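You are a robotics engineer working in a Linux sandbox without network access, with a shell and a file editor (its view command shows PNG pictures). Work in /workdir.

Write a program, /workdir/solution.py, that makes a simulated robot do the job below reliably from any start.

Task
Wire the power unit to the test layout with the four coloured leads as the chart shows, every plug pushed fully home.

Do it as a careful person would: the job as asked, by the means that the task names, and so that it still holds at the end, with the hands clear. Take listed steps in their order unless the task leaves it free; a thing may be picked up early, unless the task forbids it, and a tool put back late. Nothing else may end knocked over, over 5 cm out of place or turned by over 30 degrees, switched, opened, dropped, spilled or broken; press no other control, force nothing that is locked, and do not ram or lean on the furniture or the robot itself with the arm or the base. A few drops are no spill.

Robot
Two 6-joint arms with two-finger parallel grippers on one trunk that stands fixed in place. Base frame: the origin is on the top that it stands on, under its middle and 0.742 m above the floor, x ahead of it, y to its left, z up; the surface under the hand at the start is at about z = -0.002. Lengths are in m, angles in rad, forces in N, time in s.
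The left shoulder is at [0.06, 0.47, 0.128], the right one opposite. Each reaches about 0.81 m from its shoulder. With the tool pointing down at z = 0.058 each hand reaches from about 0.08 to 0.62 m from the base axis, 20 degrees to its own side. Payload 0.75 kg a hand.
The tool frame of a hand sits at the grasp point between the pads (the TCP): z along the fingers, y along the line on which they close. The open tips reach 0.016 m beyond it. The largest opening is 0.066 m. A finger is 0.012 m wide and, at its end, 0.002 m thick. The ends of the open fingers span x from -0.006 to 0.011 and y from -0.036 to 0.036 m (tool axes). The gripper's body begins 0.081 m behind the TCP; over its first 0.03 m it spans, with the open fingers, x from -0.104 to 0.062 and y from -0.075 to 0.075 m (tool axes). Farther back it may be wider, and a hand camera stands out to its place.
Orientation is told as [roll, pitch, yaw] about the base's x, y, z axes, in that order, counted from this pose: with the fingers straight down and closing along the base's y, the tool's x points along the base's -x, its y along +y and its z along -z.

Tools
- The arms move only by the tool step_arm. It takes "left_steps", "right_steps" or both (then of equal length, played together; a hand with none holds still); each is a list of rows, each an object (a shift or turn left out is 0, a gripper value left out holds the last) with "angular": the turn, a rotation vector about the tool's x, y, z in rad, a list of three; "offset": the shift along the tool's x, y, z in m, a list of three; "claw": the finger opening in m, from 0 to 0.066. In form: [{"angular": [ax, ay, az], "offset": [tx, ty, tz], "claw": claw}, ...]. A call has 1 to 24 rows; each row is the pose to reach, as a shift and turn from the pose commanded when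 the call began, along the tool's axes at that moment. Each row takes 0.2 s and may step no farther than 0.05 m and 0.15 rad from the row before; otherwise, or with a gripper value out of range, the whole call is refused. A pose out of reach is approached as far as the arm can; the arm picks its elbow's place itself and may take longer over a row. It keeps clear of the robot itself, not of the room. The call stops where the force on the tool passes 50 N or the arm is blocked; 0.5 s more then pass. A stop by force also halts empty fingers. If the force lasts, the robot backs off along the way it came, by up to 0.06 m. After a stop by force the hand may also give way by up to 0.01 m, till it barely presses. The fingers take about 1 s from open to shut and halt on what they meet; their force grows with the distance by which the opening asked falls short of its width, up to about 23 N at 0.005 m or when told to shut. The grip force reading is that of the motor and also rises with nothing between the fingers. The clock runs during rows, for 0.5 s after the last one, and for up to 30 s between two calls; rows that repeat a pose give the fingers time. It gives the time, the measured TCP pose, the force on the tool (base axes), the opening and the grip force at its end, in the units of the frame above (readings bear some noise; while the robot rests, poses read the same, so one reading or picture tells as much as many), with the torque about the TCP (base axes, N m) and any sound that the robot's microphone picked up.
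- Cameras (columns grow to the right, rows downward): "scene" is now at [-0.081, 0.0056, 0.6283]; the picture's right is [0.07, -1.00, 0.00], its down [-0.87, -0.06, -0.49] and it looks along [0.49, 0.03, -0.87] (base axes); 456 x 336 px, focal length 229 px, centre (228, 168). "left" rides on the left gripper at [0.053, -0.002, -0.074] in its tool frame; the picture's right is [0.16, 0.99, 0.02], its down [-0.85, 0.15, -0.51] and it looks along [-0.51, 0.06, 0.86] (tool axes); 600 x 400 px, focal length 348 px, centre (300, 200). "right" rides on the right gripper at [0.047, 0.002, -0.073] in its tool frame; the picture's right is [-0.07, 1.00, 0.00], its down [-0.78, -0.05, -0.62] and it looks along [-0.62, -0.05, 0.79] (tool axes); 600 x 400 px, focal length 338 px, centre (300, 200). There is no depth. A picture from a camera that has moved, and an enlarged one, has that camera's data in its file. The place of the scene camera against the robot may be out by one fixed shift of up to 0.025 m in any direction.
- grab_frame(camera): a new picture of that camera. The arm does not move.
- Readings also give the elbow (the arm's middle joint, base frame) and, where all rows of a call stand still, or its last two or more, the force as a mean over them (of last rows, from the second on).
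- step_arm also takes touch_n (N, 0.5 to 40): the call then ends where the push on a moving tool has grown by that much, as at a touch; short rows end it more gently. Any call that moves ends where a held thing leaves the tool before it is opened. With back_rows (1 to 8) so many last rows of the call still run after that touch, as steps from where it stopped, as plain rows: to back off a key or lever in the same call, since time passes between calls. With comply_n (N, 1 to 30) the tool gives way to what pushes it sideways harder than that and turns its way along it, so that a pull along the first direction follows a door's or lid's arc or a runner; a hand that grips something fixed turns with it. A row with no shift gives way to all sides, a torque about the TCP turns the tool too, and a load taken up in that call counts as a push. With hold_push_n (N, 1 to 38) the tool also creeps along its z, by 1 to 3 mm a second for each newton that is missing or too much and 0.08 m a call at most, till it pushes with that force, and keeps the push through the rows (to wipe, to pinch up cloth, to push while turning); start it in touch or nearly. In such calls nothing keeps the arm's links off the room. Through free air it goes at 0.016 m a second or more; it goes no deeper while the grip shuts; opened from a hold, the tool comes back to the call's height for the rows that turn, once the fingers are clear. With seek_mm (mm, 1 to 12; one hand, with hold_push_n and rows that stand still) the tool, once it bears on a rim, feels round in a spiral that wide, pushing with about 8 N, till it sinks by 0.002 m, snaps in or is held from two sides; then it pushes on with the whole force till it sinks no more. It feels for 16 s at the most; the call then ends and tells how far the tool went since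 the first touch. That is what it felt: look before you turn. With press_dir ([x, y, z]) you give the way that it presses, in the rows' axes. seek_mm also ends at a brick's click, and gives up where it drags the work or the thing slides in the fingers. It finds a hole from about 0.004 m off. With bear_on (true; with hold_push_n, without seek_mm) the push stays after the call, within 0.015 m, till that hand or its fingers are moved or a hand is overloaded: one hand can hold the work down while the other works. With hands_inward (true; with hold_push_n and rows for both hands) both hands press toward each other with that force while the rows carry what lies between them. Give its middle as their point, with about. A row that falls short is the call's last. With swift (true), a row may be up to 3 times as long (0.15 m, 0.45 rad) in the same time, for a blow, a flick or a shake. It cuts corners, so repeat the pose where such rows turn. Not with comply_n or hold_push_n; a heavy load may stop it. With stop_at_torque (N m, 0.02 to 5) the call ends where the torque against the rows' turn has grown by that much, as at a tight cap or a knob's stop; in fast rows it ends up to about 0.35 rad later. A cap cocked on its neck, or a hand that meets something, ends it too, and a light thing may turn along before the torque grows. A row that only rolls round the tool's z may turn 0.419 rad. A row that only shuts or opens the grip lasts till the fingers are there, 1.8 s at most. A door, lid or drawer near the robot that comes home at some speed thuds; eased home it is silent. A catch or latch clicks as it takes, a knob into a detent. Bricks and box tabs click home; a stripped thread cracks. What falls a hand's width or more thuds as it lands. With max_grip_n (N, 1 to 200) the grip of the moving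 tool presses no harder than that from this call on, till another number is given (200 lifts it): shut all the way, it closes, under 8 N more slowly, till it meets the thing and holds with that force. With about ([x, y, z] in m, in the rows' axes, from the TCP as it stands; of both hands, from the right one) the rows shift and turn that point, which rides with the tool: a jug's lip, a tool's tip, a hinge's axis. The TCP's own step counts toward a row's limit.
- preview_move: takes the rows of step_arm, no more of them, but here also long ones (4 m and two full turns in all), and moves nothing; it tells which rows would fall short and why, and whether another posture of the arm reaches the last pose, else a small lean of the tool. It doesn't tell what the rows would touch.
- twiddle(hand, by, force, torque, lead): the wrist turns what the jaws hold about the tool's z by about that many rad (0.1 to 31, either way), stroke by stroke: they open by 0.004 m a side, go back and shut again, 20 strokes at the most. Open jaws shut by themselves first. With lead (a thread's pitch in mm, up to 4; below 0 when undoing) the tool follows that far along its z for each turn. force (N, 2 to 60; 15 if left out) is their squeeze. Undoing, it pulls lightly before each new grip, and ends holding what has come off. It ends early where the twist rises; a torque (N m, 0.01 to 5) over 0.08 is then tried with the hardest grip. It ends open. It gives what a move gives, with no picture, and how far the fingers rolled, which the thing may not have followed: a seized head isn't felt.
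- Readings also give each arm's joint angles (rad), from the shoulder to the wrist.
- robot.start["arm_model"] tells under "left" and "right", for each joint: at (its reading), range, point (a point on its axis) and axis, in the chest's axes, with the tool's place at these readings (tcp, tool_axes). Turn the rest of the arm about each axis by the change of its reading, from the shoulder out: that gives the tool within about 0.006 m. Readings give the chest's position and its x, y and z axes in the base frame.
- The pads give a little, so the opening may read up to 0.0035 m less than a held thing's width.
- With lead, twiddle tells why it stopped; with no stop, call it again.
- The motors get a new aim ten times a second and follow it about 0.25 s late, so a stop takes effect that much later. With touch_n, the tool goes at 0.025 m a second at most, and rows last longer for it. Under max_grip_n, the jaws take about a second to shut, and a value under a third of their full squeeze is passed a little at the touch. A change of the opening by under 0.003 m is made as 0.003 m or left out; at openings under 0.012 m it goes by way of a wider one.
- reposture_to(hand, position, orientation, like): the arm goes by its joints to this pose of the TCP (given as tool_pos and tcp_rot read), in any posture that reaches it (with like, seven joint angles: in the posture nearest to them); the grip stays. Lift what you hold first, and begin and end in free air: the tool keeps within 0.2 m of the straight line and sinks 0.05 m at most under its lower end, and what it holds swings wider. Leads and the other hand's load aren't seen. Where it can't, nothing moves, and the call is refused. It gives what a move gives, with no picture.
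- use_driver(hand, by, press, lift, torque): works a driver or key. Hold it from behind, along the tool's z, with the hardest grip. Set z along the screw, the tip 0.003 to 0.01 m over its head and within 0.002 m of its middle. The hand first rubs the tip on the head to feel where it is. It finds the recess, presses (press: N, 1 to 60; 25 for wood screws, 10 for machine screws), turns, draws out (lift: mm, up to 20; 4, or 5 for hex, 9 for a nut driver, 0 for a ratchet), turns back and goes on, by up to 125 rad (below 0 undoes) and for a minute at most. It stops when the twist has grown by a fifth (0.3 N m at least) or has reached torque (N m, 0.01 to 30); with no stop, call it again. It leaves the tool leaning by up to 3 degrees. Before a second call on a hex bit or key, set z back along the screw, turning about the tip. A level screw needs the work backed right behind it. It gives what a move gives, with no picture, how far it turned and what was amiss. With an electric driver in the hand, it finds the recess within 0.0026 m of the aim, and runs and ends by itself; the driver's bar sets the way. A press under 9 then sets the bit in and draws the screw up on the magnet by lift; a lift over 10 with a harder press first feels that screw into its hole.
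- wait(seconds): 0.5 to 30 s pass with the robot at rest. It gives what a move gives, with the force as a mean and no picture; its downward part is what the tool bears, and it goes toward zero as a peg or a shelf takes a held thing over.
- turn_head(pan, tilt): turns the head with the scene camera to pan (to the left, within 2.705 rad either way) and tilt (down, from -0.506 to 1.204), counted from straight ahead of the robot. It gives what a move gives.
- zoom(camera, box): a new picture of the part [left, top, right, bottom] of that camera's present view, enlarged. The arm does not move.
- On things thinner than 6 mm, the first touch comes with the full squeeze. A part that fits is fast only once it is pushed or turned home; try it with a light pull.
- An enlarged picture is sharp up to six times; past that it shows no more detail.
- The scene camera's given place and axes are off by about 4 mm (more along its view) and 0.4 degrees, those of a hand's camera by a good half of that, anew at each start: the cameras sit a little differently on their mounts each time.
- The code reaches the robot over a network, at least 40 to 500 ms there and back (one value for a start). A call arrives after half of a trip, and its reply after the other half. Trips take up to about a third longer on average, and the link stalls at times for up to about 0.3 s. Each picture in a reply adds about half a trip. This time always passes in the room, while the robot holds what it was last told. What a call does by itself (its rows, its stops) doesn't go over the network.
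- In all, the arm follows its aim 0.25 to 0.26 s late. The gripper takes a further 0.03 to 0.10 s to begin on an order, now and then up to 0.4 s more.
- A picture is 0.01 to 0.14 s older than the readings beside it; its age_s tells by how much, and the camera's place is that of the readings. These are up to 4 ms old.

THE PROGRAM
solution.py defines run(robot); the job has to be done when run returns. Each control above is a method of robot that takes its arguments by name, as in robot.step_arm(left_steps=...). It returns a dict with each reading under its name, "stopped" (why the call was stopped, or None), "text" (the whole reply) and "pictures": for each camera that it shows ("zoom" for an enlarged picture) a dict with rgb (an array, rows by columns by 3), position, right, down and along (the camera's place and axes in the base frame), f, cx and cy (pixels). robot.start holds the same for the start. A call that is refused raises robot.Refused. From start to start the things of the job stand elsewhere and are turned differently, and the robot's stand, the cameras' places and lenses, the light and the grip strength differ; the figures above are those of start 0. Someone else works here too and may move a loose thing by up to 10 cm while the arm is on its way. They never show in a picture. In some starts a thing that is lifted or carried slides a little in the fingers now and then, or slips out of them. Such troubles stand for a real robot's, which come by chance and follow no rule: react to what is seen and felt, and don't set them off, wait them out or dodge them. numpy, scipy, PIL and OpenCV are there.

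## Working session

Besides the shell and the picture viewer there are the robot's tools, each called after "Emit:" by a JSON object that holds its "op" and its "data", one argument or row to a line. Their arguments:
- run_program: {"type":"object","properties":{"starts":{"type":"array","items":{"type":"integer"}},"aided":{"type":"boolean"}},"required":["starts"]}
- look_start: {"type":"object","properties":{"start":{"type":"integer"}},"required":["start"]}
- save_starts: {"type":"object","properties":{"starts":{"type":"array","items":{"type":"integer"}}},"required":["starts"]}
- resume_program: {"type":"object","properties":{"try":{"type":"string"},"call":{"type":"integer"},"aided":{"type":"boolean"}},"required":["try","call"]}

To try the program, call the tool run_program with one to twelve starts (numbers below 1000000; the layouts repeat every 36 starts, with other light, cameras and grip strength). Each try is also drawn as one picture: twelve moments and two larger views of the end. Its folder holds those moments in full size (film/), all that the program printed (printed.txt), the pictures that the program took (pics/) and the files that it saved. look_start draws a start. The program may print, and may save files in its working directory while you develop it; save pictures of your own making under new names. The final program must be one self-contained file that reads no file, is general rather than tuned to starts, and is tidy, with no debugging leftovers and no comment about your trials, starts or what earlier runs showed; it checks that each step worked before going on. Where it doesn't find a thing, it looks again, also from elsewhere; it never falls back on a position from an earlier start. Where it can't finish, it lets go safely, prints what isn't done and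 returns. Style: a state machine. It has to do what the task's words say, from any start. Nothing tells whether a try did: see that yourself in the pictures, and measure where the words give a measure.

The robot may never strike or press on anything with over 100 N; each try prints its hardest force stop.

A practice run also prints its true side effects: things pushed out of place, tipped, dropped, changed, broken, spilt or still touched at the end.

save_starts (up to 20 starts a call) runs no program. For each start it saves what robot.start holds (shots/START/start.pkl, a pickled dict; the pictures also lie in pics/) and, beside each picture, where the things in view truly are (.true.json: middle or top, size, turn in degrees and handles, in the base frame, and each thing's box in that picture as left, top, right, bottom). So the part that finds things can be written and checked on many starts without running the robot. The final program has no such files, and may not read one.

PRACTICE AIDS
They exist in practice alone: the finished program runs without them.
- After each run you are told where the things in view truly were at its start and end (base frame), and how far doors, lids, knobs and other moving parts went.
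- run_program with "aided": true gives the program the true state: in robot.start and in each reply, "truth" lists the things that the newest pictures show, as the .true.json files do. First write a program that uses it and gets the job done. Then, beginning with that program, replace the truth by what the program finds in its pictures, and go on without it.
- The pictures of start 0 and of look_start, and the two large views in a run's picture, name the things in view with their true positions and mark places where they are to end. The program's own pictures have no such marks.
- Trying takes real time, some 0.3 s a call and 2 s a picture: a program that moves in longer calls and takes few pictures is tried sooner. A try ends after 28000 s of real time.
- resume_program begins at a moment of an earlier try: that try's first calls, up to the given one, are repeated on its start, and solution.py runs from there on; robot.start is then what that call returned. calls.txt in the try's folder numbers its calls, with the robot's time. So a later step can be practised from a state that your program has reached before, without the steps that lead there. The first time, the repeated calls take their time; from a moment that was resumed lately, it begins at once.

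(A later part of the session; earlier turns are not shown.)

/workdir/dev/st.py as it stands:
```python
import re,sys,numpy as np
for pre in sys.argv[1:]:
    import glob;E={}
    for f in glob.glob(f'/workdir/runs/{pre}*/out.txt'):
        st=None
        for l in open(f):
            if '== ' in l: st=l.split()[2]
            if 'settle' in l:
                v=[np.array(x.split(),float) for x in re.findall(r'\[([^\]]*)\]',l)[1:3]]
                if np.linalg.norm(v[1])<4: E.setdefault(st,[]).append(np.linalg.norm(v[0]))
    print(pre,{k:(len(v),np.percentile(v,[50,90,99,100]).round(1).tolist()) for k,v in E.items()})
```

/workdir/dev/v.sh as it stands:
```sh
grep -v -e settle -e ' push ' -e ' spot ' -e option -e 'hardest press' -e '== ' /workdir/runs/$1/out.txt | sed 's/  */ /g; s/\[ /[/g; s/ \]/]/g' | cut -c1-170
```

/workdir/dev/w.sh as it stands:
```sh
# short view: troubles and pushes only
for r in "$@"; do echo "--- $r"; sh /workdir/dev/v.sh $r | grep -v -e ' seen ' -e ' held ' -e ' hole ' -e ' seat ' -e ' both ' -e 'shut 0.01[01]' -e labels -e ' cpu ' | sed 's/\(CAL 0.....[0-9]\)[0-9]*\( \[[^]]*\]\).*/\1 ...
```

```bash
cd /workdir; sed -i 's/s=s" "$1 $5/s=s" "$5/' dev/w.sh; sh dev/w.sh $(ls runs | grep ^017); python3 dev/st.py 017
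```

```text
--- 017_start14
[63] CAL 0.00036 [44, 34]
[70] serve red left [0.38, 0.27]
[264] shut 0.0122 [0.88 1.1 6.45]
[316] shut 0.014 [-3.32 1.77 4.95]
[318] lay at [0.275 0.26 -0.0015] 1.4905769302201772
[352] shut 0.0137 [-3.52 1.59 6.02]
[354] lay at [0.305 0.335 -0.0015] 0.9355917809713159
[439] shut 0.0126 [0.3 -0.44 1.25]
[441] lay at [0.23 0.185 -0.0012] 1
[467] approach: the red plug is no longer where it was
[585] drag [0.1916 0.2434 0.0089] [0.2118 0.0589 0.036]
[593] shut 0.0022 [0.47 0.05 6.81]
[615] drag [0.2241 0.1414 0.0089] [0.2679 0.192 0.0359]
[623] shut 0.0025 [-2.25 1.11 7.88]
[644] approach: the red plug is no longer where it was
[659] drag [0.2111 0.1363 0.0089] [0.165 0.0213 0.0362]
[668] shut 0.0025 [-3.05 4.24 11.58]
[689] approach: the red plug is no longer where it was
[706] approach: the red plug is no longer where it was
[722] approach: the red plug is no longer where it was
[736] drag [0.2382 -0.0194 0.0089] [0.251 0.1822 0.0364]
[745] shut 0.0025 [-0.27 0.72 4.04]
[747] !! stopped in row 3 (left hand): the force on the tool changed by as much as was asked; the commanded pose now lies on the r
[747] drag_clear: left arm stopped in row 3 (left hand): the force on the tool changed by as much as was asked; the commanded pose
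[768] approach: the red plug is no longer where it was
[784] approach: the red plug is no longer where it was
[786] Not done: the red lead is not plugged into the power unit.
ok: [-0.1 [0.7 [0.1 [0.9 [0.5 [-0.1 [1.
--- 017_start17
[56] CAL 0.00044 [35, 23]
[56] survey: the views of the sockets do not agree yet
[108] CAL 0.00046 [70, 41]
[130] serve blue left [0.38, 0.27, 0.5]
[313] lay at [0.155 0.005 -0.0055] -1
[349] approach: the two views of the green plug disagree
[384] shut 0.012 [-6.16 1.27 11.04]
[386] lay at [0.245 0.26 -0.0055] 1.0223079722343826
[475] !! left hand out of reach, approached as far as the arm can: row 3 (row 3: the arm would meet the robot's body; short by 0.0
[476] !! left hand out of reach, approached as far as the arm can: row 1 (row 1: the arm would meet the robot's body; short by 0.0
[477] !! left hand out of reach, approached as far as the arm can: row 1 (row 1: the arm would meet the robot's body; short by 0.0
[480] lay at [0.215 0.23 -0.0052] 1.1219159985536349
[485] !! stopped in row 3 (left hand): the force on the tool changed by as much as was asked; the commanded pose now lies on the r
[628] shut 0.0155 [0.12 0.3 3.31]
[630] lay at [0.185 0.035 -0.0039] -0.6313905263087369
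[664] shut 0.0153 [0.47 -0.19 1.63]
[683] PUSHED 0 False [-2.4 1.2 0.7] 0.9
[703] PUSHED 1 False [-1.6 1.5 -2.1] -0.1
[728] drag [0.3211 0.11 0.0076] [0.272 0.0478 0.0344]
[735] shut 0.0015 [-0.76 2.53 7.2]
[788] PUSHED 0 False [-2. 3. -0.7] -0.7
[802] PUSHED 1 False [-1.7 5.3 0.] -1.5
[830] approach: the blue plug is no longer where it was
[848] approach: the blue plug is no longer where it was
[864] drag [0.3223 0.1028 0.0076] [0.272 0.0504 0.0346]
[871] shut 0.0015 [-1.94 1.64 7.84]
[893] drag [0.1913 0.213 0.0075] [0.1349 0.109 0.0349]
[901] shut 0.0015 [-3.06 1.65 11.57]
[908] Not done: the yellow lead is not plugged into the power unit.
[908] Not done: the blue lead is not plugged into the test layout.
ok: [-1.3 [-0.3 [-0.4 [0.6 [1. [0.6
--- 017_start22
[58] CAL 0.00042 [42, 38]
[65] serve red left [0.38, 0.27]
[203] shut 0.012 [-1.08 0.79 4.24]
[251] approach: the yellow plug is no longer where it was
[271] approach: the yellow plug is no longer where it was
[290] approach: the yellow plug is no longer where it was
[305] drag [0.1025 -0.1158 0.0077] [0.2042 -0.0942 0.0348]
[312] shut 0.0018 [-0.58 -3.11 8.52]
[400] lay at [0.275 0.29 -0.0026] 1.5267465948532761
[536] !! left hand out of reach, approached as far as the arm can: row 2 (row 2: the arm would meet the robot's body; short by 0.0
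[537] !! left hand out of reach, approached as far as the arm can: row 1 (row 1: the arm would meet the robot's body; short by 0.0
[538] !! left hand out of reach, approached as far as the arm can: row 1 (row 1: the arm would meet the robot's body; short by 0.0
[539] shut 0.0 [-0.32 0.08 0.83]
[539] pick_up: the fingers did not close on the yellow plug
[544] scan_bench: the left arm fell short of its goal
[567] !! left hand out of reach, approached as far as the arm can: row 2 (row 2: the arm would meet the robot's body; short by 0.0
[568] !! left hand out of reach, approached as far as the arm can: row 1 (row 1: the arm would meet the robot's body; short by 0.0
[569] !! left hand out of reach, approached as far as the arm can: row 1 (row 1: the arm would meet the robot's body; short by 0.0
[570] shut 0.0 [-0.1 0.22 0.58]
[570] pick_up: the fingers did not close on the yellow plug
[575] scan_bench: the left arm fell short of its goal
[593] approach: the left arm fell short of its goal
[596] scan_bench: the left arm fell short of its goal
[611] approach: the left arm fell short of its goal
[614] scan_bench: the left arm fell short of its goal
[633] approach: the left arm fell short of its goal
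[636] scan_bench: the left arm fell short of its goal
[638] Not done: the blue lead is not plugged into the power unit.
[638] Not done: the yellow lead is not plugged into the power unit.
ok: [0.3 [0.8 [0.9 [-0.6 [-1. [-0.
--- 017_start26
[56] CAL 0.00031 [53, 40]
[63] serve red left [0.38, 0.27]
[71] serve blue left [0.38, 0.27, 0.5]
[196] lay at [0.17 0.005 0.0024] -1.2457399161616722
[395] !! left hand out of reach, approached as far as the arm can: row 3 (row 3: the arm would meet the robot's body; short by 0.0
[396] !! left hand out of reach, approached as far as the arm can: row 1 (row 1: the arm would meet the robot's body; short by 0.0
[397] !! left hand out of reach, approached as far as the arm can: row 1 (row 1: the arm would meet the robot's body; short by 0.0
[398] !! left hand out of reach, approached as far as the arm can: row 1 (row 1: the arm would meet the robot's body; short by 0.0
[399] !! left hand out of reach, approached as far as the arm can: row 1 (row 1: the arm would meet the robot's body; short by 0.0
[400] shut 0.0 [-0.37 -0.72 0.52]
[400] pick_up: the fingers did not close on the yellow plug
[405] scan_bench: the left arm fell short of its goal
[407] scan_bench: the left arm fell short of its goal
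[409] scan_bench: the left arm fell short of its goal
[414] scan_bench: the left arm fell short of its goal
[416] scan_bench: the left arm fell short of its goal
[421] scan_bench: the left arm fell short of its goal
[423] scan_bench: the left arm fell short of its goal
[428] scan_bench: the left arm fell short of its goal
[430] scan_bench: the left arm fell short of its goal
[431] !! left hand out of reach, approached as far as the arm can: row 2 (row 2: joint 5 at its end (1 is at the shoulder); short 
[432] scan_bench: the left arm fell short of its goal
[434] scan_bench: the left arm fell short of its goal
[439] scan_bench: the left arm fell short of its goal
[441] scan_bench: the left arm fell short of its goal
[443] parking: the left arm fell short of its goal
[443] Not done: the blue lead is not plugged into the power unit.
[443] Not done: the yellow lead is not plugged into the power unit.
[443] Not done: the green lead is not plugged into the test layout.
ok: [-0.8 [-0.2 [-0.4 [1.5 [-0.3
--- 017_start31
[58] CAL 0.00042 [48, 37]
[65] serve red left [0.38, 0.27]
[73] serve blue left [0.38, 0.27, 0.5]
[247] approach: the two views of the blue plug disagree
[277] lay at [0.14 -0.01 0.0035] -1.5176807864290374
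[390] PUSHED 0 False [-4. -1.1 -0.5] -0.0
[397] lay at [0.29 0.275 0.0032] 0.0
[473] !! left hand out of reach, approached as far as the arm can: row 3 (row 3: the arm would meet the robot's body; short by 0.0
[473] approach: the left arm fell short of its goal
[482] scan_bench: the left arm fell short of its goal
[484] scan_bench: the left arm fell short of its goal
[494] scan_bench: the left arm fell short of its goal
[496] scan_bench: the left arm fell short of its goal
[507] scan_bench: the left arm fell short of its goal
[509] scan_bench: the left arm fell short of its goal
[519] scan_bench: the left arm fell short of its goal
[521] scan_bench: the left arm fell short of its goal
[528] scan_bench: the left arm fell short of its goal
[530] scan_bench: the left arm fell short of its goal
[539] scan_bench: the left arm fell short of its goal
[541] scan_bench: the left arm fell short of its goal
[543] parking: the left arm fell short of its goal
[543] Not done: the blue lead is not plugged into the power unit.
[543] Not done: the yellow lead is not plugged into the power unit.
[543] Not done: the blue lead is not plugged into the test layout.
ok: [-4.9 [-1. [-0.3 [-0.1 [0.5
--- 017_start35
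[58] CAL 0.00024 [40, 46]
[98] shut 0.012 [-1.98 -1.72 2.05]
[100] lay at [0.29 -0.19 -0.0021] -0.8298608717720861
[136] shut 0.0123 [-0.57 0.3 3.27]
[138] lay at [0.29 -0.265 -0.0014] -1.918737489383751
[577] All four leads are wired as the chart shows.
ok: [-0.2 [1.6 [-0.8 [-0.2 [-0.7 [1. [-0.3 [1.6
017 {'pick_up': (224, [1.4, 3.6, 16.0, 22.8]), 'line_up': (44, [1.5, 3.3, 4.4, 4.8]), 'enter': (168, [1.3, 2.7, 4.0, 5.6]), 'release': (78, [2.1, 4.3, 9.1, 9.5]), 'lay_down': (10, [1.7, 2.4, 2.8, 2.8]), 'let_go': (30, [5.1, 12.2, 14.3, 14.8]), 'push_home': (7, [2.0, 2.3, 2.4, 2.4]), 'withdraw': (1, [1.3, 1.3, 1.3, 1.3]), 'drag_clear': (24, [1.3, 2.7, 3.5, 3.6])}
```

```bash
cd /workdir && ls dev dev/src && wc -l dev/src/* && cat dev/src/10_head.py dev/src/20_arm.py
```

```text
dev:
base.py
build.sh
e1.py
e2.py
e3.py
e4.py
fitj.py
fitj2.py
fitk.py
lib.py
m2.py
mm.py
mont.py
pp.py
quiet.txt
r.sh
sfm.py
src
st.py
sub.py
t1.py
t10.py
t11.py
t12.py
t13.py
t2.py
t3.py
t4.py
t5.py
t6.py
t7.py
t8.py
t9.py
top.py
truth.py
v.sh
w.sh
wrap.txt

dev/src:
10_head.py
20_arm.py
30_rings.py
32_panels.py
40_room.py
50_plugs.py
52_leads.py
60_chart.py
65_grasps.py
70_job.py
  100 dev/src/10_head.py
  281 dev/src/20_arm.py
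   45 dev/src/30_rings.py
   95 dev/src/32_panels.py
  145 dev/src/40_room.py
  119 dev/src/50_plugs.py
   49 dev/src/52_leads.py
   68 dev/src/60_chart.py
   72 dev/src/65_grasps.py
  509 dev/src/70_job.py
 1483 total
"""Wires the power unit to the test layout as the chart shows."""
from contextlib import suppress
from dataclasses import dataclass
from functools import cached_property
from itertools import product

import cv2
import numpy as np
from scipy import ndimage
from scipy.optimize import least_squares, linear_sum_assignment
from scipy.spatial.distance import cdist
from scipy.spatial.transform import Rotation

UP = np.array([0.0, 0.0, 1.0])
FINGERS_DOWN = np.diag([-1.0, 1.0, -1.0])
WIDE_OPEN = 0.066
GRIP = np.array([0.002, 0.0, 0.013])        # where a plug's middle belongs between the fingertips (tool axes)
BETWEEN = np.array([-0.6, 0.0, 0.8])        # a line of sight between the fingers (tool axes)
AT_TIPS = np.array([-0.44, 0.0, 0.9])       # one past their tips
BEYOND = np.array([-0.28, 0.0, 0.96])       # one beyond their tips, where the whole width is in view
LEADS = {"red": (3, 0.68), "blue": (223, 0.72), "green": (141, 0.54), "yellow": (50, 0.68)}  # hue, saturation
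LIFT = 0.065                                # how high plugs are carried
CORD_REACH = 0.49                           # how far from its other end a plug is laid at most
RING_RADIUS = 0.008
SOCKET_HEIGHT = 0.034                       # of the sockets over the bench that their units stand on


# ---------------------------------------------------------------- geometry

def turn(vector):
    return cv2.Rodrigues(np.asarray(vector, float))[0]


def turn_vector(matrix):
    return Rotation.from_matrix(matrix).as_rotvec()


def unit(vector):
    return vector / np.linalg.norm(vector, axis=-1, keepdims=True)


def wrap(angle):
    return (angle + np.pi) % (2 * np.pi) - np.pi


def heading(yaw):
    return np.array([np.cos(yaw), np.sin(yaw), 0.0])


def hand_axes(yaw, tilt, roll=0.0):
    """Tool axes facing `yaw`, the fingers swung forward from straight down by `tilt`."""
    return turn([0, 0, yaw]) @ turn([roll, 0, 0]) @ turn([0, -tilt, 0]) @ FINGERS_DOWN


@dataclass
class Pose:
    p: np.ndarray
    R: np.ndarray

    @staticmethod
    def level(position, yaw=0.0):
        return Pose(np.array(position, float), turn([0, 0, yaw]))

    @staticmethod
    def putting(point, target, axes):
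        """The pose with these axes that has its own point at the target."""
        return Pose(target - axes @ point, axes)

    @property
    def yaw(self):
        return np.arctan2(self.R[1, 0], self.R[0, 0])

    def __matmul__(self, other):
        return Pose(self.p + self.R @ other.p, self.R @ other.R)

    def inverse(self):
        return Pose(-self.R.T @ self.p, self.R.T)

    def outer(self, points):
        return np.asarray(points) @ self.R.T + self.p

    def inner(self, points):
        return (np.asarray(points) - self.p) @ self.R

    def shifted(self, shift):
        return Pose(self.p + shift, self.R)

    def toward(self, other, part):
        return Pose(self.p + part * (other.p - self.p),
                    self.R @ turn(part * turn_vector(self.R.T @ other.R)))

    def steps_to(self, other, length, angle):
        return max(1, int(np.ceil(max(np.linalg.norm(other.p - self.p) / length,
                                      np.linalg.norm(turn_vector(self.R.T @ other.R)) / angle))))


class Setback(Exception):
    """A step did not work out; the state machine decides how to go on."""


# ---------------------------------------------------------------- arms

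class Chain:
    """Kinematics of one arm: waist, shoulder, elbow and a spherical wrist."""

    JOINTS = [0, 1, 3, 4, 5, 6]

    def __init__(self, model, chest):
        self.limits = np.array(model["range"])[self.JOINTS]
        self.points = np.array(model["point"])[self.JOINTS] + chest
        self.axes = unit(np.array(model["axis"])[self.JOINTS])
        self.tool = Pose(np.array(model["tcp"]) + chest, turn(turn_vector(np.array(model["tool_axes"]).T)))
        self.tool, self.points, self.axes = self.links(-np.array(model["at"])[self.JOINTS])
        self.wrist_in_tool = self.tool.inner(self.points[4])

    def links(self, q):
        """The tool's pose, and a point on each joint's axis with that axis."""
        R, shift, points, axes = np.eye(3), np.zeros(3), [], []
        for point, axis, angle in zip(self.points, self.axes, q):
            points.append(R @ point + shift)
            axes.append(R @ axis)
            R = R @ turn(axis * angle)
            shift = points[-1] - R @ point
        return Pose(shift, R) @ self.tool, np.array(points), np.array(axes)

    def pose(self, q):
        return self.links(q)[0]

    def jacobian(self, q, point):
        """How a point given in tool axes moves with each joint."""
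        tool, points, axes = self.links(q)
        return np.cross(axes, tool.outer(point) - points).T

    def joints(self, pose):
        """Joint angles for a pose, elbow up; they may lie outside the limits."""
        upper, fore = self.points[2] - self.points[1], self.points[4] - self.points[2]
        reach = pose.outer(self.wrist_in_tool) - self.points[1]
        a, b, c = (np.linalg.norm(v) for v in (upper, fore, reach))
        rise = [np.arcsin(v[2] / n) for v, n in ((upper, a), (fore, b), (reach, c))]
        at_shoulder = np.arccos(np.clip((a * a + c * c - b * b) / (2 * a * c), -1, 1))
        bend = np.arccos(np.clip((c * c - a * a - b * b) / (2 * a * b), -1, 1))
        q = np.zeros(6)
        q[0] = self.axes[0, 2] * wrap(np.arctan2(reach[1], reach[0]) - np.arctan2(upper[1], upper[0]))
        q[1] = rise[0] - rise[2] - at_shoulder
        q[2] = bend - rise[0] + rise[1]
        arm = turn(self.axes[0] * q[0]) @ turn(self.axes[1] * q[1]) @ turn(self.axes[2] * q[2])
        basis = np.column_stack([self.axes[3], self.axes[4], np.cross(self.axes[3], self.axes[4])])
        M = basis.T @ arm.T @ pose.R @ self.tool.R.T @ basis
        q[3] = np.arctan2(M[1, 0], -M[2, 0])
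        q[4] = np.arccos(np.clip(M[0, 0], -1, 1))
        q[5] = np.arctan2(M[0, 1], M[0, 2]) * np.sign(self.axes[3] @ self.axes[5])
        return q

    def weight_torque(self, q):
        tool, points, axes = self.links(q)
        masses = ((0.8, (points[1] + points[2]) / 2, 2), (0.7, (points[2] + points[4]) / 2, 3),
                  (0.9, 0.45 * points[4] + 0.55 * tool.p, 5))
        torque = np.zeros(6)
        for mass, centre, n in masses:
            torque[:n] += (np.cross(centre - points[:n], -9.8 * mass * UP) * axes[:n]).sum(1)
        return torque


class Arm:
    """One arm with its camera. Poses are true ones: the joints' zero errors are allowed for."""

    SAG = np.array([0, 2.8, 2.9, 8.0, 4.0, 0]) * 1e-3
    GIVE = np.array([14, 3.5, 4.6, 14, 8, 27]) * 1e-3
    PLAY = np.array([4.0, 1.0, 2.0, 2.5, 1.5, 4.0]) * 1e-3
    PLAY_PER_TORQUE = np.array([0, 1.5, 1.3, 0, 2.0, 0]) * 1e-3

    def __init__(self, robot, name):
        start, model = robot.start, robot.start["arm_model"][name]
        self.robot, self.name = robot, name
        self.side = 1 if name == "left" else -1
        self.chain = Chain(model, np.round(start["chest position"], 3))
        self.parked = Pose(np.array([0.33, 0.34 * self.side, 0.26]), hand_axes(0, -0.2))
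        self.errors = np.zeros(12)
        self.read(start)
        self.mount = self.chain.pose(self.q).inverse() @ reported_pose(start["pictures"][name])
        self.lens = Picture(self, start["pictures"][name])
        self.aim = self.chain.pose(self.q - self.sag(self.q))
        self.bias, self.slid = np.zeros(6), np.zeros(6)
        self.adrift, self.opening = True, WIDE_OPEN
        self.white, self.heard = None, ""

    def read(self, reply):
        rotation = Rotation.from_euler("xyz", reply[self.name + "_tcp_rot"]).as_matrix()
        self.q = self.chain.joints(Pose(np.array(reply[self.name + "_tool_pos"]), rotation @ FINGERS_DOWN))
        self.width = reply[self.name + "_grip_width"]
        self.force = np.array(reply.get(self.name + "_mean force", reply[self.name + "_force"]))

    def pose_at(self, q):
        return self.chain.pose(q + self.errors[:6])

    def joints_for(self, pose):
        q = self.chain.joints(pose) - self.errors[:6]
        q[5] = wrap(q[5])
        return q

    @property
    def pose(self):
        return self.pose_at(self.q)

    @property
    def eye(self):
        """The camera's pose in tool axes."""
        return Pose(self.mount.p + self.errors[6:9], turn(self.errors[9:]) @ self.mount.R)

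    def sag(self, q):
        return self.SAG * self.chain.weight_torque(q)

    def play(self, q):
        """Half the width of the band in which friction holds each joint."""
        return self.PLAY + self.PLAY_PER_TORQUE * abs(self.chain.weight_torque(q))

    def send(self, aims, claw=None, **options):
        """Plays up to 24 commanded poses and learns from where the joints come to rest."""
        rows = [{"offset": self.aim.inner(aim.p).tolist(), "angular": turn_vector(self.aim.R.T @ aim.R).tolist()}
                for aim in aims]
        if claw is not None:
            rows[0]["claw"] = float(claw)
        before, wanted = self.q, self.chain.joints(aims[-1]) - self.chain.joints(self.aim)
        reply = self.robot.step_arm(**{self.name + "_steps": rows}, **options)
        self.read(reply)
        self.heard += str(reply.get("heard", ""))
        self.aim = aims[-1]
        if reply["stopped"]:
            self.aim, self.bias, self.adrift = self.chain.pose(self.q), np.zeros(6), True
            raise Setback(f"{self.name} arm {reply['stopped']}")
        self.slid = np.sign(wanted) * (np.sign(wanted) * (self.q - before) > 0.002)

    def learn_friction(self):
        off = self.q - self.chain.joints(self.aim) - self.sag(self.q)
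        play = self.play(self.q)
        if np.linalg.norm(self.force) < 4:
            self.bias = np.where(self.slid != 0, off + self.slid * play, np.clip(self.bias, off - play, off + play))

    def follow(self, path):
        """Moves through a list of joint angles; with a lead in the fingers it stops where the cord comes taut."""
        aims, last = [], self.aim
        for q in path:
            aim = self.chain.pose(q - self.sag(q) - self.bias)
            n = last.steps_to(aim, 0.048, 0.14)
            aims += [last.toward(aim, (k + 1) / n) for k in range(n)]
            last = aim
        aims += [last] * 2
        while aims:
            n = len(aims) if len(aims) <= 20 else min(20, len(aims) - 4)
            self.send(aims[:n], **({"touch_n": 7} if self.opening == 0 else {}))
            aims = aims[n:]

    def glide(self, aim):
        n = min(self.aim.steps_to(aim, 0.008, 0.05), 20)
        self.send([self.aim.toward(aim, (k + 1) / n) for k in range(n)] + [aim] * 2)

    def aim_for(self, point, goal):
        """The command that brings the tool, and above all a point of it, to a pose in spite of friction.

        A joint that has to cross its friction band first is the least exact, so it rests where the others can do it.
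        """
        shifts, turns = self.chain.jacobian(self.q, point), self.chain.links(self.q)[2].T
        effect = np.vstack([shifts, 0.04 * turns])
        wish = np.r_[goal.outer(point) - self.pose.outer(point), 0.04 * turn_vector(goal.R @ self.pose.R.T)]
        aimed, play = self.chain.joints(self.aim), self.play(self.q)
        slack = self.q - aimed - self.sag(self.q) - self.bias
        options = []
        for moving in product((0, 1), repeat=6):
            step = np.linalg.lstsq(effect * moving, wish, rcond=None)[0]
            take_up = (np.sign(step) * play + slack) * moving
            options.append((np.sum((effect @ step - wish) ** 2) + np.sum((0.12 * shifts * take_up) ** 2),
                            step + take_up))
        return self.chain.pose(aimed + min(options, key=lambda option: option[0])[1])

    def settle(self, point, goal, tries=1):
        """Small moves toward a pose, till a point of the tool is read within a millimetre of its place."""
        for _ in range(tries):
            if np.linalg.norm(goal.outer(point) - self.pose.outer(point)) < 0.001:
                break
            self.glide(self.aim_for(point, goal))
            self.learn_friction()
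            note("     settle", ((goal.outer(point) - self.pose.outer(point)) * 1000).round(1), self.force.round(0), np.degrees(np.linalg.norm(turn_vector(goal.R @ self.pose.R.T))).round(1))

    def grip(self, opening):
        if opening != self.opening:
            self.opening = opening
            self.send([self.aim] * 2, claw=opening)

    def press(self, point, direction, stages):
        """Pushes a point of the tool along a level line, giving way up and down; yields after each stage.

        A stage is a force, for which each joint is led by as much as it will give, and a further lead along the line.
        """
        aimed, start, q, relief = self.chain.joints(self.aim), self.pose, self.q, 0.8 * self.force
        give = self.GIVE[:, None] * self.chain.jacobian(q, point).T
        for force, lead in stages:
            ahead = start.shifted(((self.pose.p - start.p) @ direction + lead) * direction)
            self.glide(self.chain.pose(aimed + self.joints_for(ahead) - q + give @ (force * direction + relief)))
            relief[2] += 0.6 * (self.force[2] - np.clip(self.force[2], -1.5, 1.5))
            yield

    def relax(self):
        self.glide(self.chain.pose(self.q - self.sag(self.q) - self.bias))

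    def anchor(self):
        """Commands the present pose outright, since after a stop the robot's aim is known only roughly."""
        q = self.q - self.sag(self.q)
        aim = self.chain.pose(q)
        angles = Rotation.from_matrix(aim.R @ FINGERS_DOWN).as_euler("xyz")
        try:
            self.read(self.robot.reposture_to(hand=self.name, position=aim.p.tolist(), orientation=angles.tolist(),
                                              like=np.insert(q, 2, 0).tolist()))
        except self.robot.Refused as e:
            note("   !! anchor refused", e)
            return
        self.aim, self.bias, self.adrift = aim, np.zeros(6), False

    def viewpoint(self, target, sight, yaw, tilt, roll, distance):
        return Pose.putting(self.eye.p + distance * sight, target, hand_axes(yaw, tilt, roll))

    def look(self):
        return Picture(self, self.robot.grab_frame(camera=self.name)["pictures"][self.name])

    def zoom(self, point, span):
        """An enlarged picture round a point, about `span` metres high there."""
        seen = (self.pose @ self.eye).inner(point)
        size = np.array(self.lens.rgb.shape[1::-1])
        half = size / 2 * np.clip(span / max(seen[2], 0.01) * self.lens.f / size[1], 1 / 6, 1)
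        middle = np.clip(self.lens.pixels(seen), half, size - half)
        box = np.r_[middle - half, middle + half].round().astype(int).tolist()
        return Picture(self, self.robot.zoom(camera=self.name, box=box)["pictures"]["zoom"])


def reported_pose(data):
    axes = np.column_stack([data["right"], data["down"], data["along"]])
    return Pose(np.array(data["position"], float), turn(turn_vector(axes)))


class Picture:
    """A hand camera's picture; its pose follows the arm's calibration as that improves."""

    def __init__(self, arm, data):
        self.arm, self.rgb, self.f = arm, np.ascontiguousarray(data["rgb"]), float(data["f"])
        self.centre = np.array([data["cx"], data["cy"]]) - 0.5
        self.q = arm.chain.joints(reported_pose(data) @ arm.mount.inverse())
        self.tints, self.place, self.placed_with = {}, None, None

    @property
    def tool(self):
        return self.arm.pose_at(self.q)

    @property
    def camera(self):
        if self.placed_with is not self.arm.errors:
            self.placed_with, self.place = self.arm.errors, self.tool @ self.arm.eye
        return self.place

    @cached_property
    def rings(self):
        return find_rings(self)

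    def pixels(self, seen):
        """Pixels of points given in camera axes."""
        return seen[..., :2] / np.maximum(seen[..., 2:], 1e-3) * self.f + self.centre

    def project(self, points):
        return self.pixels(self.camera.inner(points))

    def rays(self, pixels):
        flat = (np.asarray(pixels, float) - self.centre) / self.f
        return unit(np.concatenate([flat, np.ones_like(flat[..., :1])], -1)) @ self.camera.R.T

    def colours_at(self, points):
        """A picture of a grid of points; black where they are out of view."""
        return cv2.remap(self.rgb, self.project(points).astype(np.float32), None, cv2.INTER_LINEAR)

    def on_plane(self, pixels, point, normal):
        rays, eye = self.rays(pixels), self.camera.p
        return eye + rays * ((point - eye) @ normal / (rays @ normal))[..., None]
```

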